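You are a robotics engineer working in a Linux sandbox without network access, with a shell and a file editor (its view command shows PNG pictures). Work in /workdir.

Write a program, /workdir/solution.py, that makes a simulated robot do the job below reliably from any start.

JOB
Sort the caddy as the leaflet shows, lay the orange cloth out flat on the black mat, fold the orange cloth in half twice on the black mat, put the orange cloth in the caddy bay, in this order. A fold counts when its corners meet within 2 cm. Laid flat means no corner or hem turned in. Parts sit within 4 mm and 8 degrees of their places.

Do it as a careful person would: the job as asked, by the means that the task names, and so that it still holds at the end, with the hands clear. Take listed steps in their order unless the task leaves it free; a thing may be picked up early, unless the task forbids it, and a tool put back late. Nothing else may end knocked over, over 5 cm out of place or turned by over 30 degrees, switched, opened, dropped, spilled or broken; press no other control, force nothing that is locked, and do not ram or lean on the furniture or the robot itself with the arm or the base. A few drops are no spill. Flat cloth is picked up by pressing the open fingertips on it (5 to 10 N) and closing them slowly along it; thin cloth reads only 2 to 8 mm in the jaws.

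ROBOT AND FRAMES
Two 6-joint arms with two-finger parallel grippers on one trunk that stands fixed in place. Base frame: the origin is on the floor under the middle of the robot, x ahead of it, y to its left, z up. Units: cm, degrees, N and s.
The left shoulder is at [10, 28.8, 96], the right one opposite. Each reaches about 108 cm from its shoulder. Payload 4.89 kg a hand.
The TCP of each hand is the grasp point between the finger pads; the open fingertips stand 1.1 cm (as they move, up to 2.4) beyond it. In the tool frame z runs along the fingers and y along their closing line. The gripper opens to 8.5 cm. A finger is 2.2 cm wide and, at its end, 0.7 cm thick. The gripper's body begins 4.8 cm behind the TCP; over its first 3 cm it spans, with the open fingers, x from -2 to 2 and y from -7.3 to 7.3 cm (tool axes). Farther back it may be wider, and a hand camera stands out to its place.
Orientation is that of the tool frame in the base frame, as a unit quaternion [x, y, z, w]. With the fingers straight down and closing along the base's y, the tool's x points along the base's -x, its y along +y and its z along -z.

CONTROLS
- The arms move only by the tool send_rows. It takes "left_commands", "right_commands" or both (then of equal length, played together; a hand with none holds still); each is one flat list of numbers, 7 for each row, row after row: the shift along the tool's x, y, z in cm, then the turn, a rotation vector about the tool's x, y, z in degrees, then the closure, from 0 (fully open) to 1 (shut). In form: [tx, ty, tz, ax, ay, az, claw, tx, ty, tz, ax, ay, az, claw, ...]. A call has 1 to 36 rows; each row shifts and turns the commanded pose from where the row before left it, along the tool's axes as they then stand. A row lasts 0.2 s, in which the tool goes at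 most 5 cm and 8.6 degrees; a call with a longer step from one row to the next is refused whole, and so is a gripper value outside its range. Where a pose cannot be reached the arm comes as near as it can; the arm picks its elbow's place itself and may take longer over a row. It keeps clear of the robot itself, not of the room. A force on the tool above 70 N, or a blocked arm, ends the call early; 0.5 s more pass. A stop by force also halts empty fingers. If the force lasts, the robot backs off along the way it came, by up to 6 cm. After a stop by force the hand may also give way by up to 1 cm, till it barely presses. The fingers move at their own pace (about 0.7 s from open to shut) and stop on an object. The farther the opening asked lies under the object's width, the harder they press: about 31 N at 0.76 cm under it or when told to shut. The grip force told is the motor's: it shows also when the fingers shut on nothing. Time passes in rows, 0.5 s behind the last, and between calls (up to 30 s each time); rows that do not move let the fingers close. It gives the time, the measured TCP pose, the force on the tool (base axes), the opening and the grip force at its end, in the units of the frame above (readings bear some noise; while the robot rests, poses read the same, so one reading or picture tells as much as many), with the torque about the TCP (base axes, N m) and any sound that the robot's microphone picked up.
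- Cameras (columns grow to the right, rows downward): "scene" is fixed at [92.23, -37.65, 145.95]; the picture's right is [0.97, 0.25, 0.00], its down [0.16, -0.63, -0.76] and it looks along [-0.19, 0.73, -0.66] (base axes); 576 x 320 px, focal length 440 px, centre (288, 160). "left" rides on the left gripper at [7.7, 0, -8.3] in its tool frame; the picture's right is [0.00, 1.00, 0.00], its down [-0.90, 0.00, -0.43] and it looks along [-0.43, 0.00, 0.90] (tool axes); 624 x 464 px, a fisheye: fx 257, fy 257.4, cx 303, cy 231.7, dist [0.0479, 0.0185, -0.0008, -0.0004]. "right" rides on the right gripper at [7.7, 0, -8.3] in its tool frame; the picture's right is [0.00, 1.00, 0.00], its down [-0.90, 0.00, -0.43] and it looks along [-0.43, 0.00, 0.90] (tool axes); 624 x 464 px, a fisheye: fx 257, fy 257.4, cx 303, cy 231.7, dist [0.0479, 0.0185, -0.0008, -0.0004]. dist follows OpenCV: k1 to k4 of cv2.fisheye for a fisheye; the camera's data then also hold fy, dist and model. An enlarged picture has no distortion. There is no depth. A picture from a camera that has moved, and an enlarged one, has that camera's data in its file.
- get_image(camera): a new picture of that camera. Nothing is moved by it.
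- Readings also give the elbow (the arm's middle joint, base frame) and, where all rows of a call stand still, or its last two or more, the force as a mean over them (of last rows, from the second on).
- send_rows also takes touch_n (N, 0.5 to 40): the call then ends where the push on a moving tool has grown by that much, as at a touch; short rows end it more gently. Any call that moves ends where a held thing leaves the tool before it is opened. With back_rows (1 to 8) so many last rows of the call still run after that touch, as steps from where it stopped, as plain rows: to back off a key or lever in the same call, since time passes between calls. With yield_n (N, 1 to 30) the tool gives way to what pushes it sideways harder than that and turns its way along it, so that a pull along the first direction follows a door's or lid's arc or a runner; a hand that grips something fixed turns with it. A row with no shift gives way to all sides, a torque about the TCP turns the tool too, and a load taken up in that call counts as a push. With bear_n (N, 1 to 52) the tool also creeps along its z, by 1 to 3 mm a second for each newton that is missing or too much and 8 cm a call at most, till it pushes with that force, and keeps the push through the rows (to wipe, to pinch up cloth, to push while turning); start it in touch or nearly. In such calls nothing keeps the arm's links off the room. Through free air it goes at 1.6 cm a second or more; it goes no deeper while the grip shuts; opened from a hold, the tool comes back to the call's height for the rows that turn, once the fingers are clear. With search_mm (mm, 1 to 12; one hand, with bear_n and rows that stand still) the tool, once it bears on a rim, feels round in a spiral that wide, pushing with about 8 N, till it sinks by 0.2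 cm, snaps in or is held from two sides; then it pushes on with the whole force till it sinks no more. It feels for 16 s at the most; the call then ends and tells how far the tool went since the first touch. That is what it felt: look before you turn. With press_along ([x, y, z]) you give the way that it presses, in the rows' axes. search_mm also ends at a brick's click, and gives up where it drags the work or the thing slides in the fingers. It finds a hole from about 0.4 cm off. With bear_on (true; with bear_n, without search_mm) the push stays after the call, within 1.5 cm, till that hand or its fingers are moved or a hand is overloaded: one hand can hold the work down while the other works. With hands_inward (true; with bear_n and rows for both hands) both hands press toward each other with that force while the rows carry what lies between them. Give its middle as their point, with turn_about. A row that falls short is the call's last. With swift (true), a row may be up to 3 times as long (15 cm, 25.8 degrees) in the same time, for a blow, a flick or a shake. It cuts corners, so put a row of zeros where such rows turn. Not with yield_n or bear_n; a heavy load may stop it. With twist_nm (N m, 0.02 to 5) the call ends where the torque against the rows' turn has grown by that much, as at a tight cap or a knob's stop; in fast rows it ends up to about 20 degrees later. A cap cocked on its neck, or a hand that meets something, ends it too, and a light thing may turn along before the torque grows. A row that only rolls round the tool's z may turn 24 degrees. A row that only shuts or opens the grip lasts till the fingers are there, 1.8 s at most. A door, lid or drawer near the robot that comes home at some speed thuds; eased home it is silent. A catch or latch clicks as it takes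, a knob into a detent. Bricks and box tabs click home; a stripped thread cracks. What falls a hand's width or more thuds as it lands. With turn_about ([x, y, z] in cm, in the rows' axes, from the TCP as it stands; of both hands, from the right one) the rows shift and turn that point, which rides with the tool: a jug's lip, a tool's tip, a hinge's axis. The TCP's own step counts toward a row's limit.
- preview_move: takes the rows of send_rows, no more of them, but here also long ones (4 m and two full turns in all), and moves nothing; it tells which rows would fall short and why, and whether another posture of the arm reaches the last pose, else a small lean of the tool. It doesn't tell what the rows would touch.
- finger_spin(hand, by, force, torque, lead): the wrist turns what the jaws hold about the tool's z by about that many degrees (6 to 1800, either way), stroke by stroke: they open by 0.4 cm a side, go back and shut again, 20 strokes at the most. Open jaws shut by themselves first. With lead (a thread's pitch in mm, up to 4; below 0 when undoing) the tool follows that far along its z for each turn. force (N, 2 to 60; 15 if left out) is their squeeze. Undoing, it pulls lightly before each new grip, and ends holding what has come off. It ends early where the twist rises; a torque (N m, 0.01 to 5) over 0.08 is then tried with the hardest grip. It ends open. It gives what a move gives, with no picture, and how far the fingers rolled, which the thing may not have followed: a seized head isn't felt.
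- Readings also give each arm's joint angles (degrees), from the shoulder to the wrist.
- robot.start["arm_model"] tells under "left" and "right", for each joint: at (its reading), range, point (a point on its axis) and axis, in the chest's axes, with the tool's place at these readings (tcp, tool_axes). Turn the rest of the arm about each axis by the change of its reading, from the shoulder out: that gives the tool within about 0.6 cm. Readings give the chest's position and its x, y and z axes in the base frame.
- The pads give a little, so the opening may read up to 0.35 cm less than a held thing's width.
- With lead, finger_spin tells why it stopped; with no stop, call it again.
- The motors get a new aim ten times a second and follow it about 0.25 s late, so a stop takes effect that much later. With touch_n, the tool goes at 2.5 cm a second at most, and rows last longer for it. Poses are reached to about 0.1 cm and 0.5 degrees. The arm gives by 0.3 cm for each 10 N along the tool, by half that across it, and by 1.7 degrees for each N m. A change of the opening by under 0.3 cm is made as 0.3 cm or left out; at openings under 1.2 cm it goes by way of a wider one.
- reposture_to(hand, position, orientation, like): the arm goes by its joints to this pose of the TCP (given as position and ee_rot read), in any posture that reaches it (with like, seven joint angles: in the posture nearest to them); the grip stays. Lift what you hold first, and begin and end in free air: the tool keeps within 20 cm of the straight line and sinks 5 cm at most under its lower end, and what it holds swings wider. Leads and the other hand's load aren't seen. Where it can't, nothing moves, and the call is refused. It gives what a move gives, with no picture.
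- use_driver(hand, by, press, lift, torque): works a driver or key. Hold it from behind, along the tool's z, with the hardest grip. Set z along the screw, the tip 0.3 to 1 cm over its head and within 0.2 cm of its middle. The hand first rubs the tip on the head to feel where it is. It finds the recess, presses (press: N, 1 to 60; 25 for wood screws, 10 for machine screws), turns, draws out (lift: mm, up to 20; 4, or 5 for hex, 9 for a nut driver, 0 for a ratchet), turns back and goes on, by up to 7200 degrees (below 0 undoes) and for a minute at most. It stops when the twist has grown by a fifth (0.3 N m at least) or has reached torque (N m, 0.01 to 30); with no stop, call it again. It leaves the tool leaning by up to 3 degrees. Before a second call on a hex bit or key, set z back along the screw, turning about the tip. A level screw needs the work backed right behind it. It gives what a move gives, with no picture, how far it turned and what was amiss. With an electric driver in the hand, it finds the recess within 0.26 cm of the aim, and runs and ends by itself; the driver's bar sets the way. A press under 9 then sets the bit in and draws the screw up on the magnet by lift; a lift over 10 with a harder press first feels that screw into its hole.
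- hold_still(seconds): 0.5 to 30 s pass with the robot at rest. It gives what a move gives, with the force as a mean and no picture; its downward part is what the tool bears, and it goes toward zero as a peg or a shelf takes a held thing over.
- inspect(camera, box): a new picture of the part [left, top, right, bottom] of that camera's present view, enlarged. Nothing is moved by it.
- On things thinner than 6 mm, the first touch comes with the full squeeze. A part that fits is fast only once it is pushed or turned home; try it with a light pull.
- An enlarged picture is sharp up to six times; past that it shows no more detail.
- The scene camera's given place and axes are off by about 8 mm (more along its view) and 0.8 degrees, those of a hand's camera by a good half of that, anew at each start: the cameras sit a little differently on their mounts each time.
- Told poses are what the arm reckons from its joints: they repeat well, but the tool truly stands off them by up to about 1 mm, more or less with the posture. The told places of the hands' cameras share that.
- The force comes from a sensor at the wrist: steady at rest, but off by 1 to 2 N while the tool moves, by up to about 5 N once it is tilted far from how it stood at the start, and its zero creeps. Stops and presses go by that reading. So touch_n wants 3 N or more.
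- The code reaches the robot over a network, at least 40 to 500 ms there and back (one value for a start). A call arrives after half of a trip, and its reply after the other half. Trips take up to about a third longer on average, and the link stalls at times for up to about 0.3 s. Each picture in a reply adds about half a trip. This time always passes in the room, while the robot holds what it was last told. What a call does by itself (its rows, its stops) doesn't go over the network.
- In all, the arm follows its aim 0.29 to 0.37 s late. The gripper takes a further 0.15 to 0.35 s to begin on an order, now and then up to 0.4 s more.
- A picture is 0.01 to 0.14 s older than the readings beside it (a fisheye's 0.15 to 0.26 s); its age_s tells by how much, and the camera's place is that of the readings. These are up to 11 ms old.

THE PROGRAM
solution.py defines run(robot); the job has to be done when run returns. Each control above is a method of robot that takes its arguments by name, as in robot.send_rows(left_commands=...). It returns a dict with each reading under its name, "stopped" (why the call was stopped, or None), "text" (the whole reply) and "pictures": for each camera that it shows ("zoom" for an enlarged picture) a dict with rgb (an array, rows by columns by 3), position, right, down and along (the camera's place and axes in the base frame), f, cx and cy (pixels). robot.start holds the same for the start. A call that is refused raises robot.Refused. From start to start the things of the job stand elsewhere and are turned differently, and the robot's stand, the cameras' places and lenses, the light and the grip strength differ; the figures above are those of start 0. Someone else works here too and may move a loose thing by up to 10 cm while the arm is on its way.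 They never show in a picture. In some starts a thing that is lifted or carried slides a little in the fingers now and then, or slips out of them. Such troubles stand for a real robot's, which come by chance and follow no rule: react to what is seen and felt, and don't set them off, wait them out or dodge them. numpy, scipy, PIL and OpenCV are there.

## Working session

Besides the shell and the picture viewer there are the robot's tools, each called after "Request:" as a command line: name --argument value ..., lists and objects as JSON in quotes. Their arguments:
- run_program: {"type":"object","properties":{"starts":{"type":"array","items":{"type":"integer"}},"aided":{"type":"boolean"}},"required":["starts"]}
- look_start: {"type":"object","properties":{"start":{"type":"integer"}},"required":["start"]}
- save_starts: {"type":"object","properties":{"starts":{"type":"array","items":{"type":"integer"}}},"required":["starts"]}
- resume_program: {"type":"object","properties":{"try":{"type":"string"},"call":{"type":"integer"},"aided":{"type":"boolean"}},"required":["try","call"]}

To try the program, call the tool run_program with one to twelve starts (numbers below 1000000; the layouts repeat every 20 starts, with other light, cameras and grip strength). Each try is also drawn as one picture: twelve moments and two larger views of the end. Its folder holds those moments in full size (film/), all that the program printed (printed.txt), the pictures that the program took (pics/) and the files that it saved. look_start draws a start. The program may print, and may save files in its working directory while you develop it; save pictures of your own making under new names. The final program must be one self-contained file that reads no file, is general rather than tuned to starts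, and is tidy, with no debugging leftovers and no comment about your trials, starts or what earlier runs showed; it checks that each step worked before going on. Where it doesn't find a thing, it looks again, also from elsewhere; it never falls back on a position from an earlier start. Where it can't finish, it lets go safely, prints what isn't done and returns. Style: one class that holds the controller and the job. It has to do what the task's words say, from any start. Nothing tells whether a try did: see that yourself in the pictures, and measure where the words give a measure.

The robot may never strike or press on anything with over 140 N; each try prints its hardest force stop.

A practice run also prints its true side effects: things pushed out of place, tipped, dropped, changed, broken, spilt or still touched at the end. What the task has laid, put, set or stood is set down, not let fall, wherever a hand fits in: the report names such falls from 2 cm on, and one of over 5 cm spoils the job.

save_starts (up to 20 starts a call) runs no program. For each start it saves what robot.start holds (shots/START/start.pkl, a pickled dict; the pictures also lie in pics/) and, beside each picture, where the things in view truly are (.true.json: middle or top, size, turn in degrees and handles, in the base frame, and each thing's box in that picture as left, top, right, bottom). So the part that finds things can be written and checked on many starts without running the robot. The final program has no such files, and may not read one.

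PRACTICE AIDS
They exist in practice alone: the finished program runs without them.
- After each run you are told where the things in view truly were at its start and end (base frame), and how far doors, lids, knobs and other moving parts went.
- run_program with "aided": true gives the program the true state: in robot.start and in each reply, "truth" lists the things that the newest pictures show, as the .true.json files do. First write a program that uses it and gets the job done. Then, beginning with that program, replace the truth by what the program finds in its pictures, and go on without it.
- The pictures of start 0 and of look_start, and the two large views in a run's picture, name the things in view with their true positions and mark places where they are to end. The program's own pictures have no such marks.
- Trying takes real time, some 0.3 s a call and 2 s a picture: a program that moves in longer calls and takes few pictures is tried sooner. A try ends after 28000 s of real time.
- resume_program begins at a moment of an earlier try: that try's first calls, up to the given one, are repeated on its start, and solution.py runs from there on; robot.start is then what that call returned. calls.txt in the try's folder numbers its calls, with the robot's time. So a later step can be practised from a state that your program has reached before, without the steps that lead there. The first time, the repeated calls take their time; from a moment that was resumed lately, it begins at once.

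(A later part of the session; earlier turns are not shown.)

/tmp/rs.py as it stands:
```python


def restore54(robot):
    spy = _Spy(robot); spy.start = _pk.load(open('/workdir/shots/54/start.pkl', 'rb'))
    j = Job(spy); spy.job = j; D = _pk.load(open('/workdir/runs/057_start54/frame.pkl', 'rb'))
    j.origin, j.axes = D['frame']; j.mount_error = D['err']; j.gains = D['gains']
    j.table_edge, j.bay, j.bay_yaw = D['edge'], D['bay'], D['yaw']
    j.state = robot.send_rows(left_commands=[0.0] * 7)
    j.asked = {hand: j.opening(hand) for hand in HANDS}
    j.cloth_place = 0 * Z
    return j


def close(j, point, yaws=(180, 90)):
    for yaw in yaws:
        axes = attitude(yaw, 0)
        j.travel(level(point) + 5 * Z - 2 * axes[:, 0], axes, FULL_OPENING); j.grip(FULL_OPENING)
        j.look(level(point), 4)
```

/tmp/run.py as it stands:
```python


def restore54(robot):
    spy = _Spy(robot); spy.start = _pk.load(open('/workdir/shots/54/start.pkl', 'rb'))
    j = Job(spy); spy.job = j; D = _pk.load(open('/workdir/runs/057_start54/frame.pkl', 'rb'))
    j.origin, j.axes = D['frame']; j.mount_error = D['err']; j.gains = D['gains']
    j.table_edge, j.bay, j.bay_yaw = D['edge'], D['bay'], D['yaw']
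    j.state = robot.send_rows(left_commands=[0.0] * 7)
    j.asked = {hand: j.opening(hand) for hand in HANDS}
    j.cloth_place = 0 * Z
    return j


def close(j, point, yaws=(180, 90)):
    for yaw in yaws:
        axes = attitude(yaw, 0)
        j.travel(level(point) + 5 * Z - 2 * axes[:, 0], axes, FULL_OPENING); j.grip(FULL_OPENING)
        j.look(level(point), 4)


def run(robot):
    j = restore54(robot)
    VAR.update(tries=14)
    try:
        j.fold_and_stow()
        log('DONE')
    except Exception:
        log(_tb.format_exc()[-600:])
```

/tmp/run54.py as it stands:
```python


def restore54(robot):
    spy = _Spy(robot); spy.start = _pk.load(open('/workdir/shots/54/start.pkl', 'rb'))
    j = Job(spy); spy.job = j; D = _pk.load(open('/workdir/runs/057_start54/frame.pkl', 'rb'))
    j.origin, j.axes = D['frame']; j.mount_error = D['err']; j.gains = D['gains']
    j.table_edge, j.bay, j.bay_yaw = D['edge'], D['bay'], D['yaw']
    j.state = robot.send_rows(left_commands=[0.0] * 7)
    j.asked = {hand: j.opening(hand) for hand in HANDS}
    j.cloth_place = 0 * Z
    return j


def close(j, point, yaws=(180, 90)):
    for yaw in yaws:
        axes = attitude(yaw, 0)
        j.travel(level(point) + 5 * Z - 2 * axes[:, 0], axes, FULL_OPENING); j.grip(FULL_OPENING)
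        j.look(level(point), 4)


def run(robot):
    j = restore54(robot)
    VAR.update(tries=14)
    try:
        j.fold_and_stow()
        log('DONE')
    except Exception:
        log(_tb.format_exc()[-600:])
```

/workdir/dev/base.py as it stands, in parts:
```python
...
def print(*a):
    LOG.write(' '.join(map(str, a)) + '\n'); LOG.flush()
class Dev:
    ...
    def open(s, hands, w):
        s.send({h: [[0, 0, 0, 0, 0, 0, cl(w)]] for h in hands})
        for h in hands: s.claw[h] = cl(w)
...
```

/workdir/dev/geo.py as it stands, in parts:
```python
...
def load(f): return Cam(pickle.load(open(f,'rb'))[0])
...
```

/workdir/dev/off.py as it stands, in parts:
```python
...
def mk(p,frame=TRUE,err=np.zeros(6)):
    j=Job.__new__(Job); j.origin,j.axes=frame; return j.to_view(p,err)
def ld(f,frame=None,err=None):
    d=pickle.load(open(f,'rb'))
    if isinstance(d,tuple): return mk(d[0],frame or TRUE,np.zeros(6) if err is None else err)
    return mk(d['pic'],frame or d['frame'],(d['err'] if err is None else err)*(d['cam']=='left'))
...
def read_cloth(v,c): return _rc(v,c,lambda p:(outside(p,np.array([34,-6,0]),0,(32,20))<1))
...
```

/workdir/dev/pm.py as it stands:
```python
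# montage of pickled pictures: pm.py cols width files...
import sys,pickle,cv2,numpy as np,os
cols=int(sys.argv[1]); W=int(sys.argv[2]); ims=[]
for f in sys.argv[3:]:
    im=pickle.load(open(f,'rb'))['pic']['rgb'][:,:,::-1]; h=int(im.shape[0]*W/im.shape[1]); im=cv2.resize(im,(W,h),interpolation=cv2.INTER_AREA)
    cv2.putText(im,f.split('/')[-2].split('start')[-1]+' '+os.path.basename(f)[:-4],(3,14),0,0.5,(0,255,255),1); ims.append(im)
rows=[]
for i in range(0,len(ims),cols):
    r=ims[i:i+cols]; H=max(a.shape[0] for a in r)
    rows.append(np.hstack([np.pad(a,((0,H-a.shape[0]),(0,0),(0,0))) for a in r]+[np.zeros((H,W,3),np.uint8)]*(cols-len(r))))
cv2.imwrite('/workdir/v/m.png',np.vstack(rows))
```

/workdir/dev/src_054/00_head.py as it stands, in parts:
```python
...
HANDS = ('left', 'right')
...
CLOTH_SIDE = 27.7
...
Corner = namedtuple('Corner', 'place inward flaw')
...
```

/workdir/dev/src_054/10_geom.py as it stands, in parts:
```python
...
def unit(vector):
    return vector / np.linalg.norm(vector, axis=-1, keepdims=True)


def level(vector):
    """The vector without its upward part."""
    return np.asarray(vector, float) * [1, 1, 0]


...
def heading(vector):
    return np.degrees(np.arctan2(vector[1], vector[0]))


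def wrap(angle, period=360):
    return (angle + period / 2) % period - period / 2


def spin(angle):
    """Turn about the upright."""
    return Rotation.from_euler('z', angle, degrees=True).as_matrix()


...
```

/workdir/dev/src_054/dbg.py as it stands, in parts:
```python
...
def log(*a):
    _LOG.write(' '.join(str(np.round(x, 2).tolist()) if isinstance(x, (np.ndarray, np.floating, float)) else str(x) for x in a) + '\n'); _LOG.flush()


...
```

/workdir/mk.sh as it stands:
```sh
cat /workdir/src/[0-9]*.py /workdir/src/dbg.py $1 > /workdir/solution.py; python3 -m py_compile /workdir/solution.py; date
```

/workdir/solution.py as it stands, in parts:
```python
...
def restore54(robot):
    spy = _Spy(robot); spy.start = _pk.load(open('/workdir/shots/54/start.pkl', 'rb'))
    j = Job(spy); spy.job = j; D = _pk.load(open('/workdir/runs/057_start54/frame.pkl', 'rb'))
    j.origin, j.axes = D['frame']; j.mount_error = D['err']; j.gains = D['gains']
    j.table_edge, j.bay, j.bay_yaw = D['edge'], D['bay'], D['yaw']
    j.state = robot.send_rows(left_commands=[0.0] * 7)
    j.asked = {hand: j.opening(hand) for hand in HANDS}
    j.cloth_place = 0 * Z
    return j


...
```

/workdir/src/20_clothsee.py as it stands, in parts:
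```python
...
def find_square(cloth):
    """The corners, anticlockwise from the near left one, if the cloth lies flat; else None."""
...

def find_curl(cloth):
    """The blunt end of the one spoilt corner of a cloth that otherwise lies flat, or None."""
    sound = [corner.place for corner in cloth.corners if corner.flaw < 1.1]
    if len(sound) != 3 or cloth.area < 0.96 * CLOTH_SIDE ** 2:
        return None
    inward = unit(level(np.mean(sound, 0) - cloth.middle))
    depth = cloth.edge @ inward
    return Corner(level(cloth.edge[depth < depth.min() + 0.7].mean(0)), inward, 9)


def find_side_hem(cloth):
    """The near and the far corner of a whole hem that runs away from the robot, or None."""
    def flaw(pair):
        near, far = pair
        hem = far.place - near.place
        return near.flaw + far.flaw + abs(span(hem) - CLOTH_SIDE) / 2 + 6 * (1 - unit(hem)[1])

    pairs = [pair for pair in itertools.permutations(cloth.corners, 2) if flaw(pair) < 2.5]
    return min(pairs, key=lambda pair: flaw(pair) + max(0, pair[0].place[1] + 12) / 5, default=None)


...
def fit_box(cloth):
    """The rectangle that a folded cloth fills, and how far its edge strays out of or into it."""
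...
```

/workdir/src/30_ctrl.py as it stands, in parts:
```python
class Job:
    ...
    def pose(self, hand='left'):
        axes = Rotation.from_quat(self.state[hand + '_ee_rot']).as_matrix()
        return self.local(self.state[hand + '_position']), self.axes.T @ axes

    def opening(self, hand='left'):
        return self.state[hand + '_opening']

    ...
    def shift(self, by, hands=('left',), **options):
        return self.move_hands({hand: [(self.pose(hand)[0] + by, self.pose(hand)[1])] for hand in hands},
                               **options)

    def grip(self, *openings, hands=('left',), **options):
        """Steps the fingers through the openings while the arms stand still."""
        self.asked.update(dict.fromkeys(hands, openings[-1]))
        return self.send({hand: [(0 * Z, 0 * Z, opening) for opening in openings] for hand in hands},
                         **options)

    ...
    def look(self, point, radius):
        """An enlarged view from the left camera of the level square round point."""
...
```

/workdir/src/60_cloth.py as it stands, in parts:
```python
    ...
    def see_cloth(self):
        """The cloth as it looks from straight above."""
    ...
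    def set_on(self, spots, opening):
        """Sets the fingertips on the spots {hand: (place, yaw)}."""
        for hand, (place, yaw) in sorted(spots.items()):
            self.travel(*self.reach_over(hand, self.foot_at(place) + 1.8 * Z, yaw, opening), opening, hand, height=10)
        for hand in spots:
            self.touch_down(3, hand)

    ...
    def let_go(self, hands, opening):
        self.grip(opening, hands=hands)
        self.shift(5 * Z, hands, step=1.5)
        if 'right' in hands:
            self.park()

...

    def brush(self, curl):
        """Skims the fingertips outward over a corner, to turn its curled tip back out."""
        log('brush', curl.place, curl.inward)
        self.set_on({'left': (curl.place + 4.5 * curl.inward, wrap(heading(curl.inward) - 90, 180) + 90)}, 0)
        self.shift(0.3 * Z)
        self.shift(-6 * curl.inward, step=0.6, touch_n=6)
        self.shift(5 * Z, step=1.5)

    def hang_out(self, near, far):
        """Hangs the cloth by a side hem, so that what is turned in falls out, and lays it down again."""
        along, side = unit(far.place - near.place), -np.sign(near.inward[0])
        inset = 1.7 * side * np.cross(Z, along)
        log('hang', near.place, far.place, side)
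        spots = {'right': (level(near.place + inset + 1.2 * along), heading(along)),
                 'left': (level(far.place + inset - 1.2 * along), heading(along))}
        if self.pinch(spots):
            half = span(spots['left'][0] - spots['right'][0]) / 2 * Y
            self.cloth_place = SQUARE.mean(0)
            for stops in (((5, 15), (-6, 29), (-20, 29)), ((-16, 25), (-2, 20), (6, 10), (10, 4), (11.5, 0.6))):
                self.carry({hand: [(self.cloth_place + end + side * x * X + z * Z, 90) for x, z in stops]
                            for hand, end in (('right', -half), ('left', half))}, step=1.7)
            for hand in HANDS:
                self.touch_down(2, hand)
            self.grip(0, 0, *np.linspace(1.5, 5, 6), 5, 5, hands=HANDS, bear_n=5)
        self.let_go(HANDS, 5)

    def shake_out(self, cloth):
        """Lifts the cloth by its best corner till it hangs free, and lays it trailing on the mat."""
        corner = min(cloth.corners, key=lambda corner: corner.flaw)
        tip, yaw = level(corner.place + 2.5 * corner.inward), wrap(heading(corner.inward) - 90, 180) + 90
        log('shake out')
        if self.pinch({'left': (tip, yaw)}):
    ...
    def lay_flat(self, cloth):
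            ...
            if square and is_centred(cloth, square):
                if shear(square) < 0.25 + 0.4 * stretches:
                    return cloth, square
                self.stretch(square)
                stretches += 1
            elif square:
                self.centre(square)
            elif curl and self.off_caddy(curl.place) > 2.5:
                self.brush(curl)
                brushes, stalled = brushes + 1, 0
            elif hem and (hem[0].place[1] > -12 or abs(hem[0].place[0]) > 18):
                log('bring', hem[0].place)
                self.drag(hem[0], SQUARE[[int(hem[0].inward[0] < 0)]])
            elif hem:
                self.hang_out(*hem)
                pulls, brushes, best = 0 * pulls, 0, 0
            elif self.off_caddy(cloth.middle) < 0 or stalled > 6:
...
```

```bash
cd /workdir && d=$(ls -d runs/* | tail -1); grep -v "pic p" $d/log.txt | cut -c1-170
```

```text
     true cloth [[-14.2, -14.0, 2.2], [9.4, -8.3, 2.8], [6.4, 17.7, 0.2], [-19.5, 11.8, 1.3]] 1.0 2.7
     cloth area 0.97 [-4.02, 1.8, 0.15] corners [6.3, 18.2]:0.5 [-19.7, 11.4]:0.8 [-15.4, -14.1]:0.7 t 569.7 wall 5800
state 0 [-4.11, 1.85, 0.0] [-0.18, 0.98, 0.0] 27.44 27.61 1.37
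brush [9.97, -8.4, 0.0] [-0.86, 0.51, 0.0]
     true cloth [[-10.9, -16.7, 2.2], [14.3, -11.6, 2.0], [9.5, 15.4, 0.2], [-16.5, 9.5, 1.4]] 1.0 2.1
     cloth area 1.0 [-0.85, -0.7, 0.15] corners [15.2, -12.3]:0.4 [9.5, 15.5]:0.2 [-16.7, 9.1]:0.8 [-11.7, -17.0]:0.9 t 586.5 wall 5841
pull 2 [9.47, 15.52, 0.15] 4.77
     true cloth [[-9.0, -11.6, 2.3], [16.8, -9.4, 2.0], [15.1, 18.1, 0.2], [-11.6, 14.9, 1.5]] 1.0 2.2
     cloth area 1.01 [2.89, 3.29, 0.15] corners [17.3, -10.0]:0.3 [15.1, 18.5]:0.5 [-12.1, 14.9]:0.7 [-9.9, -11.9]:0.6 t 605.0 wall 5878
centre 0
     true cloth [[-13.1, -15.4, 0.7], [13.9, -12.3, 2.0], [12.1, 15.2, 0.2], [-14.3, 12.2, 1.4]] 1.0 1.9
     cloth area 1.01 [-0.14, 0.22, 0.15] corners [14.5, -13.0]:0.4 [12.1, 15.4]:0.3 [-14.7, 12.1]:0.9 [-13.4, -15.6]:0.3 t 623.8 wall 5917
centre 1
     true cloth [[-13.6, -15.5, 0.8], [13.4, -14.4, 1.8], [13.5, 13.4, 0.2], [-13.3, 12.1, 1.5]] 1.0 1.7
     cloth area 1.01 [0.2, -0.69, 0.15] corners [-14.0, -15.6]:0.5 [14.0, -15.1]:0.4 [13.5, 13.7]:0.4 [-13.8, 12.1]:0.8 t 638.5 wall 5953
stretch [13.95, -15.07, 0.15] 0.97
  forces [0.7, -1.5, 4.1] [0.1, 1.1, 2.5]
     true cloth [[-13.2, -15.8, 0.8], [14.1, -15.1, 1.7], [13.6, 12.8, 0.2], [-13.9, 12.1, 0.9]] 1.0 1.6
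     cloth area 1.01 [0.48, -1.15, 0.15] corners [14.6, -15.7]:0.4 [13.5, 12.9]:0.4 [-14.2, 12.2]:0.3 [-13.5, -15.9]:0.4 t 666.5 wall 6038
  shear -0.5
  pinch ('right', [0.7, -13.7, 2.9], 0.24) ('left', [-0.3, 12.0, 3.1], 0.24)
  fold 1 0.24 0.24
  fold 1 0.24 0.24
     true cloth [[-0.7, -15.7, 0.8], [0.5, -15.9, 0.2], [-1.2, 12.3, 0.3], [-1.3, 12.3, 1.2]] 0.53 1.7
     cloth area 0.52 [5.94, -1.01, 0.15] corners [13.4, -14.9]:0.4 [12.5, 14.2]:0.2 [-1.3, 12.6]:0.5 [-0.8, -15.9]:0.5 t 714.8 wall 6212
state 1 [5.97, -0.89, 0.0] [-0.03, 1.0, 0.0] 13.87 27.79 0.93
strip [5.97, -0.89, 0.0] [-0.03, 1.0, 0.0] 13.87 27.79 0.93 28.43
     true cloth [[-1.0, -22.9, 0.1], [0.1, -21.7, -2.3], [-0.9, 5.1, 0.3], [-0.9, 5.2, 1.2]] 0.53 1.6
     cloth area 0.51 [5.83, -8.01, 0.15] corners [12.7, -22.7]:0.6 [12.6, 6.7]:0.3 [-1.2, 5.5]:0.5 [-1.2, -22.7]:0.8 t 736.6 wall 6256
overhang 2.07 [5.81, -7.99, 0.0] [-0.01, 1.0, 0.0] 13.78 27.39 1.0
  edge grip 0.24 [2.3, 0.2, 1.1]
  fold 2 0.24
  released [0.0, 1.1, -2.1]
     true cloth [[-1.0, 6.5, 0.4], [0.1, 5.4, 2.6], [-0.9, 5.5, 0.2], [-1.1, 5.8, 0.3]] 0.27 2.5
     cloth area 0.26 [5.72, -0.97, 0.15] corners [12.8, -7.7]:0.4 [12.7, 6.5]:2.5 [-1.2, 6.7]:0.7 [-1.6, -7.9]:0.4 t 771.0 wall 6357
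state 2 [5.77, -1.07, 0.0] [0.01, 1.0, 0.0] 13.76 14.03 0.6
bay again [-0.02, 0.03, 0.0] 0.82
     true cloth [[12.6, -22.8, -1.1], [11.6, -22.5, 1.7], [12.5, -21.8, -1.1], [12.7, -22.2, -0.9]] 0.27 1.8
     cloth area 0.25 [5.65, -15.52, 0.15] corners [12.7, -22.9]:1.1 [12.5, -8.3]:0.4 [-1.5, -9.1]:0.4 [-1.0, -22.6]:1.1 t 801.5 wall 6464
overhang 2.63 [5.51, -15.43, 0.0] [-0.01, 1.0, 0.0] 13.82 13.61 0.59
  edge grip 0.41 [1.9, 0.2, 2.1]
  over bay 0.41 11.83
  in bay [2.5, -0.7, 1.0]
  released [1.5, 0.0, 0.8]
     true cloth [[35.0, -12.7, 1.0], [34.1, -11.1, 3.2], [34.8, -12.1, 0.7], [34.9, -12.3, 0.9]] 0.28 3.1
     cloth area 0.25 [28.37, -5.21, 0.65] corners [35.2, -12.4]:1.5 [35.6, 2.0]:0.5 [21.4, 1.5]:0.4 [21.5, -12.5]:1.2 t 848.5 wall 6625
state 2 [28.36, -5.23, 0.0] [0.0, 1.0, 0.0] 13.25 13.87 0.5
DONE
```

```bash
cd /workdir && cat > /tmp/rd2.py <<'E'
exec(open('/workdir/dev/off.py').read())
import json
def rep(name,c):
    sound=[k.place for k in c.corners if k.flaw<1.1]
    if len(sound)!=3 or c.area<0.94*CLOTH_SIDE**2: return
    inward=unit(level(np.mean(sound,0)-c.middle)); depth=c.edge@inward; e=c.edge[depth<depth.min()+0.7]
    print(name,'%.2f'%(c.area/CLOTH_SIDE**2),'len %.1f'%(0.2*len(e)),'w %.1f'%np.ptp(e@np.cross(Z,inward)),[round(float(k.flaw),1) for k in c.corners if k.flaw>=1.1])
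D=pickle.load(open('/workdir/runs/057_start54/frame.pkl','rb'))
for f in sorted(glob.glob('runs/054_start54/pics/*_zoom.json')):
    n=int(os.path.basename(f)[:3])
    if n<290 or n>560: continue
    J=json.load(open(f)); J['rgb']=np.clip(cv2.imread(f[:-4]+'png')[:,:,::-1]*D['gains'],0,255).astype(np.uint8); J.setdefault('f',J.get('focal'))
    rep(n,read_cloth(mk(J,D['frame'],D['err']),0.15*Z))
for r in '031_start17/p013 031_start4/p013 032_start0/p015 032_start0/p017 032_start0/p018 032_start3/p013 032_start7/p013 039_start29/p050 043_start39/p064 046_start7/p015 046_start8/p015 053_start48/p050 039_start22/p051 043_start34/p054'.split():
    f='runs/%s.pkl'%r
    if not os.path.exists(f): print(r,'gone'); continue
    v=ld(f); g=pickle.load(open(f,'rb'))['gains']; v=v._replace(rgb=np.clip(v.rgb*g,0,255).astype(np.uint8))
    rep(r,read_cloth(v,0.15*Z))
E
python3 /tmp/rd2.py
```

```text
321 0.95 len 4.0 w 3.5 []
361 0.97 len 4.6 w 4.1 []
369 1.00 len 3.8 w 3.3 [1.5]
378 0.98 len 4.6 w 3.8 [1.9, 2.0]
386 1.01 len 4.6 w 3.8 [1.6, 2.0]
445 0.98 len 6.0 w 5.3 [1.4, 2.5]
453 0.98 len 6.0 w 5.4 [1.3]
462 0.96 len 5.6 w 5.0 []
470 1.00 len 6.2 w 5.6 [2.1]
491 0.98 len 5.8 w 5.2 [1.7]
500 1.00 len 5.8 w 5.2 [1.7]
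508 0.98 len 4.8 w 4.2 [1.8]
516 1.01 len 5.2 w 4.5 [1.8]
525 1.00 len 5.4 w 4.7 [1.7]
546 0.98 len 4.6 w 4.0 [1.6]
554 1.00 len 4.8 w 4.2 [1.5]
031_start17/p013 0.95 len 2.4 w 1.7 [1.1]
031_start4/p013 0.95 len 2.4 w 1.7 [1.1]
032_start0/p015 0.95 len 5.2 w 4.7 [3.4]
032_start0/p017 0.96 len 5.6 w 5.1 [3.2]
032_start0/p018 0.95 len 5.0 w 4.6 [3.0]
032_start3/p013 0.94 len 2.6 w 1.9 [1.1]
039_start29/p050 0.97 len 2.2 w 1.5 [1.2]
046_start7/p015 0.96 len 2.4 w 1.7 [1.8]
046_start8/p015 0.98 len 2.2 w 1.5 [1.5]
053_start48/p050 0.96 len 2.6 w 1.9 [2.1]
```

```bash
cd /workdir && python3 - <<'E'
p='src/20_clothsee.py'; s=open(p).read()
s=s.replace('''    """The blunt end of the one spoilt corner of a cloth that otherwise lies flat, or None."""''','''    """The one blunt corner of a cloth that otherwise lies flat, or None."""''')
s=s.replace('''    return Corner(level(cloth.edge[depth < depth.min() + 0.7].mean(0)), inward, 9)
''','''    end = cloth.edge[depth < depth.min() + 0.7]
    return Corner(level(end.mean(0)), inward, 9) if len(end) > 16 else None
''')
open(p,'w').write(s)
E
cat /tmp/rs.py > /tmp/run.py; cat >> /tmp/run.py <<'E'


def arch(j, place, inward, a, b):
    j.set_on({'left': (level(place), wrap(heading(inward) + 90 - 90, 180) + 90)}, a)
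    j.grip(*[a] * 4, bear_n=6)
    j.grip(*np.linspace(a, b, 6), b, b, b, bear_n=6)
    log('arch', j.opening())
    j.grip(*np.linspace(b, a, 6), a, a, a, bear_n=6)
    j.shift(5 * Z, step=1.5)


def run(robot):
    j = restore54(robot)
    try:
        cloth = j.see_cloth()
        j.brush(find_curl(cloth))
        cloth = j.see_cloth()
        for b in (3.2, 2.0, 0.9):
            c = max(cloth.corners, key=lambda c: c.place @ (X - Y))
            arch(j, c.place + 3.9 * c.inward, c.inward, 4.5, b)
            cloth = j.see_cloth()
    except Exception:
        log(_tb.format_exc()[-600:])
E
sh mk.sh /tmp/run.py
```

```text
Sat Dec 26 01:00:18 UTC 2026
```

Request:
resume_program --try "054_start54" --call 316 --aided true

```text
start 54: the program ran to its end; ended at 665 s after 39 calls; force stops 0; side effects: none; picture: runs/062_start54/film.png
truly, at the start (base frame, cm): blue guitar polish bottle middle [83.8, 27.0, 79.1], turned -45.0 degrees; yellow fretboard oil bottle middle [88.5, 22.3, 78.6], turned -45.0 degrees; green string cleaner bottle middle [77.4, 25.2, 78.1], turned -45.0 degrees; white nut lubricant bottle middle [86.8, 15.9, 77.6], turned -45.0 degrees; red wax pot middle [75.7, 18.9, 76.5], turned -45.0 degrees; purple coarse fret eraser middle [80.4, 14.2, 76.7], turned -45.0 degrees; pink fine fret eraser middle [82.1, 20.6, 76.7], turned -45.0 degrees; orange cloth middle [96.6, 35.7, 75.6], its own corners [[96.6, 45.8, 74.1], [87.1, 35.0, 74.1], [99.2, 26.5, 74.1], [108.1, 36.4, 74.2]], 32% lying open; black mat top [66.5, 44.6, 74.2], turned -45.0 degrees; caddy bay top [82.1, 20.6, 74.7], turned -45.0 degrees
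truly, at the end (base frame, cm): blue guitar polish bottle middle [95.6, 16.3, 79.1], turned -45.0 degrees; yellow fretboard oil bottle middle [100.0, 12.0, 78.6], turned -45.0 degrees; green string cleaner bottle middle [91.8, 12.6, 78.1], turned -45.0 degrees; white nut lubricant bottle middle [96.7, 8.7, 77.6], turned -46.0 degrees; red wax pot middle [87.0, 7.7, 76.5], turned -45.0 degrees; purple coarse fret eraser middle [93.7, 5.5, 76.7], turned -44.0 degrees; pink fine fret eraser middle [90.6, 2.5, 76.7], turned -45.0 degrees; orange cloth middle [65.9, 41.9, 74.4], its own corners [[47.7, 37.4, 76.3], [69.0, 24.2, 74.3], [84.7, 45.9, 74.3], [62.1, 59.9, 75.6]], 100% lying open; black mat top [66.5, 44.6, 74.2], turned -45.0 degrees; caddy bay top [82.1, 20.6, 74.7], turned -45.0 degrees
```

```bash
cd /workdir && d=$(ls -d runs/* | tail -1); grep -v "pic p" $d/log.txt | cut -c1-170; python3 dev/pm.py 4 380 $d/p00[2-5].pkl
```

```text
     true cloth [[-14.2, -14.0, 2.2], [9.4, -8.3, 2.8], [6.4, 17.7, 0.2], [-19.5, 11.8, 1.3]] 1.0 2.7
     cloth area 0.98 [-3.99, 1.82, 0.15] corners [6.3, 18.2]:0.5 [-19.6, 11.4]:0.8 [-15.4, -14.1]:0.7 t 569.8 wall 6858
brush [10.0, -8.37, 0.0] [-0.86, 0.51, 0.0]
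     true cloth [[-10.6, -16.9, 2.2], [14.6, -11.8, 2.1], [9.7, 15.2, 0.2], [-16.3, 9.2, 1.5]] 1.0 2.1
     cloth area 1.0 [-0.55, -0.86, 0.15] corners [15.5, -12.5]:0.4 [9.7, 15.3]:0.3 [-16.5, 8.9]:0.9 [-11.4, -17.2]:1.0 t 585.3 wall 6899
arch 3.16
     true cloth [[-10.1, -17.1, 2.2], [15.3, -12.3, 1.3], [10.0, 15.0, 0.2], [-15.9, 9.0, 1.5]] 1.0 2.1
     cloth area 1.0 [-0.22, -1.1, 0.15] corners [15.7, -12.7]:0.4 [10.0, 15.2]:0.3 [-16.3, 8.7]:0.7 [-11.1, -17.5]:1.0 t 608.0 wall 6945
arch 1.92
     true cloth [[-9.4, -17.7, 2.2], [15.8, -12.8, 0.6], [10.8, 14.4, 0.2], [-15.1, 8.4, 1.4]] 1.0 2.1
     cloth area 0.99 [0.49, -1.58, 0.15] corners [16.0, -13.0]:0.4 [10.7, 14.7]:0.3 [-15.5, 8.3]:0.8 [-10.3, -18.1]:0.9 t 636.2 wall 7010
arch 0.92
     true cloth [[-8.2, -18.5, 2.2], [16.2, -12.8, 0.2], [11.9, 13.7, 0.2], [-13.9, 7.6, 1.5]] 1.0 2.1
     cloth area 0.98 [1.49, -2.25, 0.15] corners [16.1, -12.8]:1.0 [11.8, 13.9]:0.3 [-14.4, 7.4]:0.7 [-9.2, -18.8]:1.0 t 664.4 wall 7076
```

View /workdir/v/m.png

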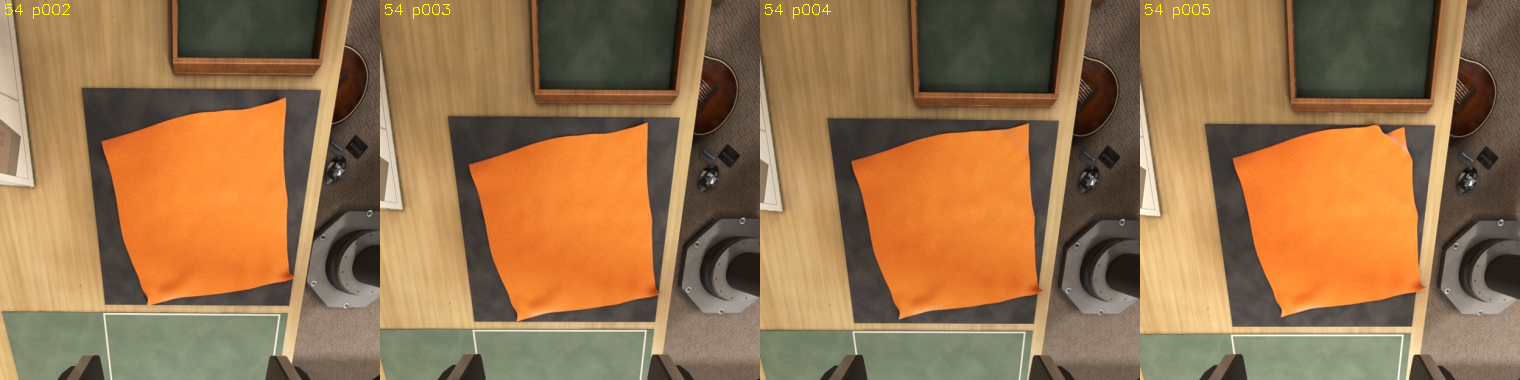

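```bash
cd /workdir && grep -n "90, 180) + 90\|, 180) + 90" src/[0-9]*.py | cut -c1-170; python3 - <<'E'
p='src/60_cloth.py'; s=open(p).read()
a=s.index('    def brush('); b=s.index('    def hang_out(')
s=s[:a]+'''    def uncurl(self, curl):
        """Brushes a corner's curled tip outward, then arches its bend a little, so that the tip stays down."""
        log('brush', curl.place, curl.inward)
        self.set_on({'left': (curl.place + 4 * curl.inward, wrap(heading(curl.inward) - 90, 180) + 90)}, 0)
        self.shift(0.4 * Z)
        self.shift(-5.5 * curl.inward, step=0.6, touch_n=6)
        self.shift(5 * Z, step=1.5)
        corner = max(self.see_cloth().corners, key=lambda corner: corner.inward @ curl.inward)
        if corner.flaw < 1.1 and corner.inward @ curl.inward > 0.8:
            log('arch', corner.place)
            self.set_on({'left': (level(corner.place + 3.9 * corner.inward), wrap(heading(corner.inward), 180) + 90)}, 4.5)
            for openings in ([4.5], np.linspace(4.5, 2, 6), np.linspace(2, 4.5, 6)):
                self.grip(*openings, *[openings[-1]] * 3, bear_n=6)
            self.shift(5 * Z, step=1.5)

'''+s[b:]
s=s.replace('self.brush(curl)','self.uncurl(curl)').replace('brushes','curls')
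open(p,'w').write(s)
E
sh mk.sh /tmp/run54.py
```

```text
src/50_sort.py:282:        position, axes = self.reach_over('left', top - 0.6 * way + Z, wrap(heading(way) - 90, 180) + 90)
src/60_cloth.py:69:        self.set_on({'left': (spot, wrap(yaw + half_turn - 90, 180) + 90 - half_turn)}, opening)
src/60_cloth.py:114:        self.set_on({'left': (curl.place + 4.5 * curl.inward, wrap(heading(curl.inward) - 90, 180) + 90)}, 0)
src/60_cloth.py:140:        tip, yaw = level(corner.place + 2.5 * corner.inward), wrap(heading(corner.inward) - 90, 180) + 90
src/60_cloth.py:210:                           wrap(heading(inward) - 90, 180) + 90)
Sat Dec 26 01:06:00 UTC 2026
```

Request:
resume_program --try "054_start54" --call 316 --aided true

```text
start 54: the program ran to its end; ended at 831 s after 109 calls; force stops 0; side effects: none; picture: runs/063_start54/film.png
truly, at the start (base frame, cm): blue guitar polish bottle middle [83.8, 27.0, 79.1], turned -45.0 degrees; yellow fretboard oil bottle middle [88.5, 22.3, 78.6], turned -45.0 degrees; green string cleaner bottle middle [77.4, 25.2, 78.1], turned -45.0 degrees; white nut lubricant bottle middle [86.8, 15.9, 77.6], turned -45.0 degrees; red wax pot middle [75.7, 18.9, 76.5], turned -45.0 degrees; purple coarse fret eraser middle [80.4, 14.2, 76.7], turned -45.0 degrees; pink fine fret eraser middle [82.1, 20.6, 76.7], turned -45.0 degrees; orange cloth middle [96.6, 35.7, 75.6], its own corners [[96.6, 45.8, 74.1], [87.1, 35.0, 74.1], [99.2, 26.5, 74.1], [108.1, 36.4, 74.2]], 32% lying open; black mat top [66.5, 44.6, 74.2], turned -45.0 degrees; caddy bay top [82.1, 20.6, 74.7], turned -45.0 degrees
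truly, at the end (base frame, cm): blue guitar polish bottle middle [95.6, 16.3, 79.1], turned -45.0 degrees; yellow fretboard oil bottle middle [100.0, 12.0, 78.6], turned -45.0 degrees; green string cleaner bottle middle [91.8, 12.6, 78.1], turned -45.0 degrees; white nut lubricant bottle middle [96.7, 8.7, 77.6], turned -46.0 degrees; red wax pot middle [87.0, 7.7, 76.5], turned -45.0 degrees; purple coarse fret eraser middle [93.7, 5.5, 76.7], turned -44.0 degrees; pink fine fret eraser middle [90.6, 2.5, 76.7], turned -45.0 degrees; orange cloth middle [83.1, 20.7, 75.1], its own corners [[82.7, 11.0, 75.1], [83.4, 12.2, 76.6], [82.9, 11.5, 74.8], [82.9, 11.4, 74.9]], 28% lying open; black mat top [66.5, 44.6, 74.2], turned -45.0 degrees; caddy bay top [82.1, 20.6, 74.7], turned -45.0 degrees; care kit caddy middle [86.3, 16.3, 75.3], turned -45.0 degrees
```

```bash
cd /workdir && d=$(ls -d runs/* | tail -1); grep "true cloth\|^[a-zA-Z]" $d/log.txt | cut -c1-120
```

```text
     true cloth [[-14.2, -14.0, 2.2], [9.4, -8.3, 2.8], [6.4, 17.7, 0.2], [-19.5, 11.8, 1.3]] 1.0 2.7
state 0 [-4.12, 1.85, 0.0] [-0.18, 0.98, 0.0] 27.44 27.6 1.37
brush [9.97, -8.41, 0.0] [-0.86, 0.51, 0.0]
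     true cloth [[-10.5, -16.9, 2.2], [14.7, -11.9, 1.8], [9.8, 15.1, 0.2], [-16.3, 9.2, 1.4]] 1.0 2.1
arch [15.5, -12.53, 0.15]
     true cloth [[-9.7, -17.6, 2.2], [15.5, -12.6, 0.5], [10.6, 14.6, 0.2], [-15.4, 8.6, 1.4]] 1.0 2.1
centre 3
     true cloth [[-12.2, -14.5, 2.3], [14.1, -13.1, 0.7], [12.4, 14.5, 0.2], [-14.1, 12.6, 0.6]] 1.0 2.2
stretch [14.32, -13.47, 0.15] 0.6
     true cloth [[-12.3, -14.5, 2.3], [14.2, -13.3, 0.7], [12.6, 14.6, 0.2], [-14.5, 12.7, 0.7]] 1.0 2.2
     true cloth [[-0.2, -14.3, 2.1], [0.2, -14.3, 0.2], [-2.0, 13.6, 0.4], [-2.1, 13.5, 0.9]] 0.54 2.0
state 1 [5.46, 0.39, 0.0] [-0.06, 1.0, 0.0] 13.94 27.75 0.96
strip [5.46, 0.39, 0.0] [-0.06, 1.0, 0.0] 13.94 27.75 0.96 28.52
     true cloth [[-0.8, -22.8, 1.3], [-0.7, -21.8, -1.5], [-0.8, 5.5, 0.4], [-0.9, 5.3, 0.9]] 0.53 1.5
overhang 2.07 [5.52, -7.98, 0.0] [0.0, 1.0, 0.0] 13.76 27.26 1.42
     true cloth [[-1.0, 6.3, 0.4], [-0.5, 5.3, 1.8], [-0.9, 5.6, 0.2], [-1.0, 5.6, 0.3]] 0.28 2.0
state 2 [5.65, -1.22, 0.0] [0.0, 1.0, 0.0] 13.75 13.75 0.62
bay again [-0.02, 0.02, 0.0] 0.82
     true cloth [[12.6, -22.7, -1.1], [11.9, -22.4, 1.1], [12.3, -22.0, -1.2], [12.5, -22.1, -0.9]] 0.27 1.8
overhang 2.52 [5.4, -15.53, 0.0] [0.0, 1.0, 0.0] 13.76 13.48 0.59
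     true cloth [[35.2, -12.4, 1.0], [34.8, -11.1, 2.5], [35.0, -11.9, 0.7], [35.0, -12.0, 0.8]] 0.28 2.5
state 2 [28.17, -5.23, 0.0] [-0.0, 1.0, 0.0] 13.38 13.88 0.63
DONE
```

```bash
cd /workdir && python3 - <<'E'
p='src/60_cloth.py'; s=open(p).read()
s=s.replace('''            self.grip(0, 0, *np.linspace(1.5, 5, 6), 5, 5, hands=HANDS, bear_n=5)
        self.let_go(HANDS, 5)
''','''            self.grip(0, 0, *np.linspace(1.5, 5, 6), 5, 5, hands=HANDS, bear_n=5)
            self.shift(3.5 * Z, HANDS, step=1.5)
            self.grip(0, hands=HANDS)
            self.shift(0.7 * side * X - 2.5 * Z, HANDS, step=1)
            self.grip(*[0] * 10, hands=HANDS, bear_n=5)
            log('pressed', self.pose('left')[0], self.pose('right')[0], self.state['left_contact_force'], self.state['right_contact_force'])
        self.let_go(HANDS, self.asked['left'])
''')
open(p,'w').write(s)
E
cat /tmp/rs.py > /tmp/run.py; cat >> /tmp/run.py <<'E'


def run(robot):
    j = restore54(robot)
    try:
        cloth = j.see_cloth()
        j.hang_out(*find_side_hem(cloth))
        cloth = j.see_cloth()
    except Exception:
        log(_tb.format_exc()[-600:])
E
cp /tmp/run.py /tmp/runH.py; sh mk.sh /tmp/run.py
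```

```text
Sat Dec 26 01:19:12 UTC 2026
```

Request:
resume_program --try "054_start54" --call 296 --aided true

```text
start 54: the program ran to its end; ended at 579 s after 28 calls; force stops 0; side effects: none; picture: runs/064_start54/film.png
truly, at the start (base frame, cm): blue guitar polish bottle middle [83.8, 27.0, 79.1], turned -45.0 degrees; yellow fretboard oil bottle middle [88.5, 22.3, 78.6], turned -45.0 degrees; green string cleaner bottle middle [77.4, 25.2, 78.1], turned -45.0 degrees; white nut lubricant bottle middle [86.8, 15.9, 77.6], turned -45.0 degrees; red wax pot middle [75.7, 18.9, 76.5], turned -45.0 degrees; purple coarse fret eraser middle [80.4, 14.2, 76.7], turned -45.0 degrees; pink fine fret eraser middle [82.1, 20.6, 76.7], turned -45.0 degrees; orange cloth middle [96.6, 35.7, 75.6], its own corners [[96.6, 45.8, 74.1], [87.1, 35.0, 74.1], [99.2, 26.5, 74.1], [108.1, 36.4, 74.2]], 32% lying open; black mat top [66.5, 44.6, 74.2], turned -45.0 degrees; caddy bay top [82.1, 20.6, 74.7], turned -45.0 degrees
truly, at the end (base frame, cm): blue guitar polish bottle middle [95.6, 16.3, 79.1], turned -45.0 degrees; yellow fretboard oil bottle middle [100.0, 12.0, 78.6], turned -45.0 degrees; green string cleaner bottle middle [91.8, 12.6, 78.1], turned -45.0 degrees; white nut lubricant bottle middle [96.7, 8.7, 77.6], turned -46.0 degrees; red wax pot middle [87.0, 7.7, 76.5], turned -45.0 degrees; purple coarse fret eraser middle [93.7, 5.5, 76.7], turned -44.0 degrees; pink fine fret eraser middle [90.6, 2.5, 76.7], turned -45.0 degrees; orange cloth middle [65.5, 45.2, 74.4], its own corners [[46.0, 44.5, 74.9], [64.9, 28.1, 76.9], [84.7, 45.6, 74.3], [65.8, 63.8, 74.3]], 99% lying open; black mat top [66.5, 44.6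, 74.2], turned -45.0 degrees; caddy bay top [82.1, 20.6, 74.7], turned -45.0 degrees
```

```bash
cd /workdir && d=$(ls -d runs/* | tail -1); grep -v "pic p" $d/log.txt | cut -c1-170
```

```text
     true cloth [[-14.6, -16.1, 0.3], [9.1, -18.0, 0.2], [17.9, 1.8, -0.0], [-4.5, 9.9, 0.2]] 0.93 1.7
     cloth area 0.91 [3.04, -6.38, 0.15] corners [18.7, 1.1]:0.8 [-4.7, 10.2]:0.2 [-14.7, -16.2]:0.3 [-1.4, -19.9]:2.3 t 510.0 wall 8788
hang [-14.69, -16.19, 0.15] [-4.66, 10.19, 0.15] -1.0
  pinch ('right', [-12.7, -15.8, 2.9], 0.24) ('left', [-3.6, 8.5, 3.2], 0.15)
pressed [-12.25, 11.67, 2.67] [-12.29, -14.11, 2.54] [-0.2, 0.9, 4.5] [0.6, -1.3, 4.8]
     true cloth [[-14.5, -14.7, 0.8], [10.5, -12.9, 2.8], [12.1, 13.5, 0.2], [-14.1, 13.0, 0.2]] 0.99 2.7
     cloth area 0.98 [-1.08, -0.21, 0.15] corners [-14.7, -14.8]:0.3 [11.0, -14.1]:1.1 [12.1, 13.7]:0.4 [-14.4, 13.3]:0.4 t 579.0 wall 8969
```

```bash
cd /workdir && python3 - <<'E'
p='src/20_clothsee.py'; s=open(p).read()
a=s.index('def find_curl('); b=s.index('def find_side_hem(')
s=s[:a]+'''def find_curl(cloth):
    """The bluntest corner of a cloth that otherwise lies flat, or None if all four are sharp."""
    def end(inward):
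        depth = cloth.edge @ inward
        return cloth.edge[depth < depth.min() + 0.7]

    inward = max((spin(turn) @ fit_box(cloth).along for turn in range(45, 360, 90)), key=lambda way: len(end(way)))
    if cloth.area < 0.96 * CLOTH_SIDE ** 2 or len(end(inward)) < 17:
        return None
    return Corner(level(end(inward).mean(0)), inward, 9)


'''+s[b:]
open(p,'w').write(s)
E
cat > /tmp/rd3.py <<'E'
exec(open('/workdir/dev/off.py').read())
import re
from multiprocessing import Pool
fs=[]
for d in sorted(glob.glob('runs/0[3456]*')):
    try: L=open(d+'/log.txt').read().split('\n')
    except: continue
    for l in L:
        m=re.search(r'pic (p\d+)',l)
        if m: pic=m.group(1)
        m=re.search(r'cloth area ([\d.]+)',l)
        if m and float(m.group(1))>=0.95 and os.path.exists('%s/%s.pkl'%(d,pic)): fs.append('%s/%s.pkl'%(d,pic))
def one(f):
    v=ld(f); g=pickle.load(open(f,'rb'))['gains']; v=v._replace(rgb=np.clip(v.rgb*g,0,255).astype(np.uint8))
    c=read_cloth(v,0.15*Z)
    n=max(int((c.edge@w<(c.edge@w).min()+0.7).sum()) for w in (spin(t)@fit_box(c).along for t in range(45,360,90)))
    return f,n,round(c.area/CLOTH_SIDE**2,2),find_curl(c) is not None,find_square(c) is not None
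R=Pool(4).map(one,fs)
print(len(R),np.bincount([r[1] for r in R]))
for r in R:
    if r[1]>14: print(*r)
E
timeout 570 python3 /tmp/rd3.py; sh mk.sh /tmp/run54.py
```

```text
424 [  0   0   0   0   0   0   0   0   0   0   0   7 185 164  28   6  11   2   2   0   0   1   4   3   2   0   0   0   0   0   0   1   0   0   0   1   0   0   0   0   0   0   0   0   0   0   0   0   0
   0   1   0   0   0   0   0   1   0   1   0   0   0   0   0   0   1   3]
runs/032_start0/p015.pkl 58 0.95 False False
runs/032_start0/p017.pkl 66 0.96 False False
runs/032_start0/p018.pkl 65 0.95 False False
runs/032_start0/p020.pkl 56 0.95 False False
runs/035_start2/p019.pkl 16 0.98 False False
runs/036_start2/p015.pkl 35 0.95 False False
runs/036_start2/p016.pkl 66 0.97 True False
runs/036_start2/p017.pkl 50 0.96 False False
runs/036_start2/p018.pkl 66 0.98 True False
runs/036_start2/p020.pkl 24 1.02 True False
runs/036_start2/p021.pkl 23 1.02 True False
runs/036_start2/p022.pkl 21 1.02 True False
runs/038_start4/p015.pkl 15 0.99 False True
runs/039_start21/p075.pkl 16 0.96 False False
runs/039_start21/p077.pkl 15 0.97 False False
runs/039_start21/p080.pkl 16 0.96 False False
runs/039_start21/p081.pkl 16 0.97 False False
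runs/039_start21/p082.pkl 16 0.96 False False
runs/039_start21/p084.pkl 31 0.98 True False
runs/039_start21/p085.pkl 16 0.97 False False
runs/039_start21/p086.pkl 16 0.99 False False
runs/039_start21/p087.pkl 16 0.99 False False
runs/039_start21/p089.pkl 16 0.98 False False
runs/039_start21/p090.pkl 18 0.99 True False
runs/039_start21/p091.pkl 16 0.99 False False
runs/039_start21/p092.pkl 18 1.0 True False
runs/039_start21/p093.pkl 16 1.0 False False
runs/039_start21/p094.pkl 24 0.96 False False
runs/039_start21/p095.pkl 17 0.99 True False
runs/045_start2/p018.pkl 15 0.96 False False
runs/046_start6/p019.pkl 17 1.0 True True
runs/046_start6/p020.pkl 15 1.0 False True
runs/053_start48/p050.pkl 15 0.96 False False
runs/058_start54/p001.pkl 23 0.97 True False
runs/059_start54/p001.pkl 23 0.98 True False
runs/060_start54/p001.pkl 22 0.98 True False
runs/061_start54/p001.pkl 22 0.97 True False
runs/062_start54/p001.pkl 22 0.98 True False
runs/063_start54/p001.pkl 22 0.98 True False
runs/064_start54/p002.pkl 15 0.98 False False
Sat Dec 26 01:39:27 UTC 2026
```

Request:
resume_program --try "054_start54" --call 296 --aided true

```text
start 54: the program ran to its end; ended at 827 s after 145 calls; force stops 0; side effects: none; picture: runs/065_start54/film.png
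truly, at the start (base frame, cm): blue guitar polish bottle middle [83.8, 27.0, 79.1], turned -45.0 degrees; yellow fretboard oil bottle middle [88.5, 22.3, 78.6], turned -45.0 degrees; green string cleaner bottle middle [77.4, 25.2, 78.1], turned -45.0 degrees; white nut lubricant bottle middle [86.8, 15.9, 77.6], turned -45.0 degrees; red wax pot middle [75.7, 18.9, 76.5], turned -45.0 degrees; purple coarse fret eraser middle [80.4, 14.2, 76.7], turned -45.0 degrees; pink fine fret eraser middle [82.1, 20.6, 76.7], turned -45.0 degrees; orange cloth middle [96.6, 35.7, 75.6], its own corners [[96.6, 45.8, 74.1], [87.1, 35.0, 74.1], [99.2, 26.5, 74.1], [108.1, 36.4, 74.2]], 32% lying open; black mat top [66.5, 44.6, 74.2], turned -45.0 degrees; caddy bay top [82.1, 20.6, 74.7], turned -45.0 degrees
truly, at the end (base frame, cm): blue guitar polish bottle middle [95.6, 16.3, 79.1], turned -45.0 degrees; yellow fretboard oil bottle middle [100.0, 12.0, 78.6], turned -45.0 degrees; green string cleaner bottle middle [91.8, 12.6, 78.1], turned -45.0 degrees; white nut lubricant bottle middle [96.7, 8.7, 77.6], turned -46.0 degrees; red wax pot middle [87.0, 7.7, 76.5], turned -45.0 degrees; purple coarse fret eraser middle [93.7, 5.5, 76.7], turned -44.0 degrees; pink fine fret eraser middle [90.6, 2.5, 76.7], turned -45.0 degrees; orange cloth middle [66.7, 43.8, 74.3], its own corners [[46.6, 43.8, 74.6], [65.8, 24.4, 75.8], [86.0, 43.5, 74.3], [66.5, 63.3, 74.3]], 100% lying open; black mat top [66.5, 44.6, 74.2], turned -45.0 degrees; caddy bay top [82.1, 20.6, 74.7], turned -45.0 degrees
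```

```bash
cd /workdir && d=$(ls -d runs/* | tail -1); grep "true cloth\|^[a-zA-Z]" $d/log.txt | cut -c1-120
```

```text
     true cloth [[-14.6, -16.1, 0.3], [9.1, -18.0, 0.2], [17.9, 1.8, -0.0], [-4.5, 9.9, 0.2]] 0.93 1.7
state 0 [3.61, -6.49, 0.0] [0.28, 0.96, 0.0] 26.86 27.13 3.6
pull 3 [-4.66, 10.15, 0.15] 7.88
     true cloth [[-18.6, -12.0, 0.2], [5.5, -12.1, 0.2], [15.0, 9.5, 0.2], [-12.1, 15.2, 0.2]] 0.98 1.4
brush [9.14, -10.89, 0.0] [-0.53, 0.85, 0.0]
     true cloth [[-16.0, -14.9, 0.3], [7.7, -14.7, 0.2], [18.1, 5.0, -0.0], [-8.1, 11.7, 0.2]] 0.96 1.5
     true cloth [[-16.0, -14.9, 0.3], [7.7, -14.7, 0.2], [18.1, 5.0, -0.0], [-8.1, 11.7, 0.2]] 0.96 1.5
pull 2 [17.33, 5.32, 0.15] 4.57
     true cloth [[-7.9, -13.7, 0.3], [14.0, -5.4, 0.2], [16.0, 18.2, 0.2], [-11.3, 13.4, 0.2]] 0.96 1.5
pull 0 [-7.9, -13.81, 0.15] 4.75
     true cloth [[-13.7, -16.4, 0.3], [9.5, -9.9, 0.2], [13.6, 13.0, 0.2], [-13.9, 11.7, 0.2]] 0.98 1.4
brush [12.73, -8.19, 0.0] [-0.71, 0.7, 0.0]
     true cloth [[-10.1, -18.8, 0.3], [12.8, -12.4, 0.2], [18.2, 9.0, -0.0], [-9.6, 9.0, 0.2]] 0.97 1.5
     true cloth [[-10.1, -18.8, 0.3], [12.8, -12.4, 0.2], [18.2, 9.0, -0.0], [-9.6, 9.0, 0.2]] 0.97 1.5
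pull 3 [-9.85, 9.32, 0.15] 6.06
     true cloth [[-18.8, -10.1, 0.4], [5.3, -6.7, 0.2], [11.7, 15.9, 0.2], [-16.1, 17.9, 0.1]] 0.98 1.4
pull 1 [9.76, -4.52, 0.15] 8.49
     true cloth [[-14.0, -16.4, 0.3], [10.2, -18.7, -0.0], [17.9, 2.9, -0.0], [-5.0, 10.1, 0.2]] 0.95 1.7
hang [-14.11, -16.46, 0.15] [-5.13, 10.35, 0.15] -1.0
pressed [-12.25, 11.76, 2.67] [-12.17, -14.22, 2.67] [-1.2, -0.3, 6.2] [0.1, -0.5, 5.0]
     true cloth [[-12.1, -14.6, 0.8], [9.5, -10.8, 1.4], [11.4, 13.0, 0.2], [-13.9, 12.6, 0.2]] 0.89 3.4
pull 2 [11.36, 13.33, 0.15] 5.15
     true cloth [[-11.1, -11.2, 0.6], [14.8, -6.0, 1.1], [15.3, 18.1, 0.2], [-12.2, 16.2, 0.2]] 0.98 2.1
brush [13.9, -6.73, 0.0] [-0.73, 0.68, 0.0]
     true cloth [[-7.5, -14.9, 0.5], [17.9, -9.9, 2.5], [18.6, 14.2, -0.0], [-8.9, 12.5, 0.2]] 0.97 2.4
     true cloth [[-7.5, -14.9, 0.5], [17.9, -9.9, 2.5], [18.6, 14.2, -0.0], [-8.9, 12.5, 0.2]] 0.97 2.4
pull 3 [-9.28, 12.69, 0.15] 8.43
     true cloth [[-14.1, -9.8, 0.6], [12.3, -6.9, 2.2], [11.2, 20.3, -0.0], [-16.3, 17.8, 0.1]] 1.0 2.1
centre 1
     true cloth [[-13.6, -12.3, 0.5], [13.3, -14.4, 1.7], [16.4, 13.2, 0.2], [-11.2, 15.2, 0.2]] 1.0 1.6
centre 0
     true cloth [[-13.5, -14.9, 0.5], [13.5, -14.5, 1.7], [14.7, 12.9, 0.2], [-13.0, 13.0, 0.2]] 1.0 1.6
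stretch [14.04, -15.14, 0.15] 0.6
     true cloth [[-13.5, -14.7, 0.5], [13.8, -14.9, 1.7], [14.6, 12.9, 0.2], [-13.2, 13.1, 0.2]] 1.0 1.6
Traceback (most recent call last):
RuntimeError: the cloth would not lie flat
```

```bash
cd /workdir && cat /tmp/rs.py > /tmp/run.py; cat >> /tmp/run.py <<'E'


def run(robot):
    j = restore54(robot)
    try:
        cloth = j.see_cloth()
        curl = find_curl(cloth)
        j.set_on({'left': (curl.place + 4 * curl.inward, wrap(heading(curl.inward) - 90, 180) + 90)}, 0)
        log('touch', j.pose()[0], j.state['left_contact_force'], j.opening())
        j.shift(0.7 * Z)
        log('up', j.pose()[0], j.state['left_contact_force'], j.opening())
        j.shift(-2.5 * curl.inward, step=0.6, touch_n=6)
        log('half', j.pose()[0], j.state['left_contact_force'], j.opening())
        j.look(level(curl.place), 7)
        j.shift(-2.5 * curl.inward, step=0.6, touch_n=6)
        log('end', j.pose()[0], j.state['left_contact_force'], j.opening())
        j.look(level(curl.place), 7)
        j.shift(5 * Z, step=1.5)
        cloth = j.see_cloth()
    except Exception:
        log(_tb.format_exc()[-600:])
E
sh mk.sh /tmp/run.py
```

```text
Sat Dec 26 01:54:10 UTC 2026
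```

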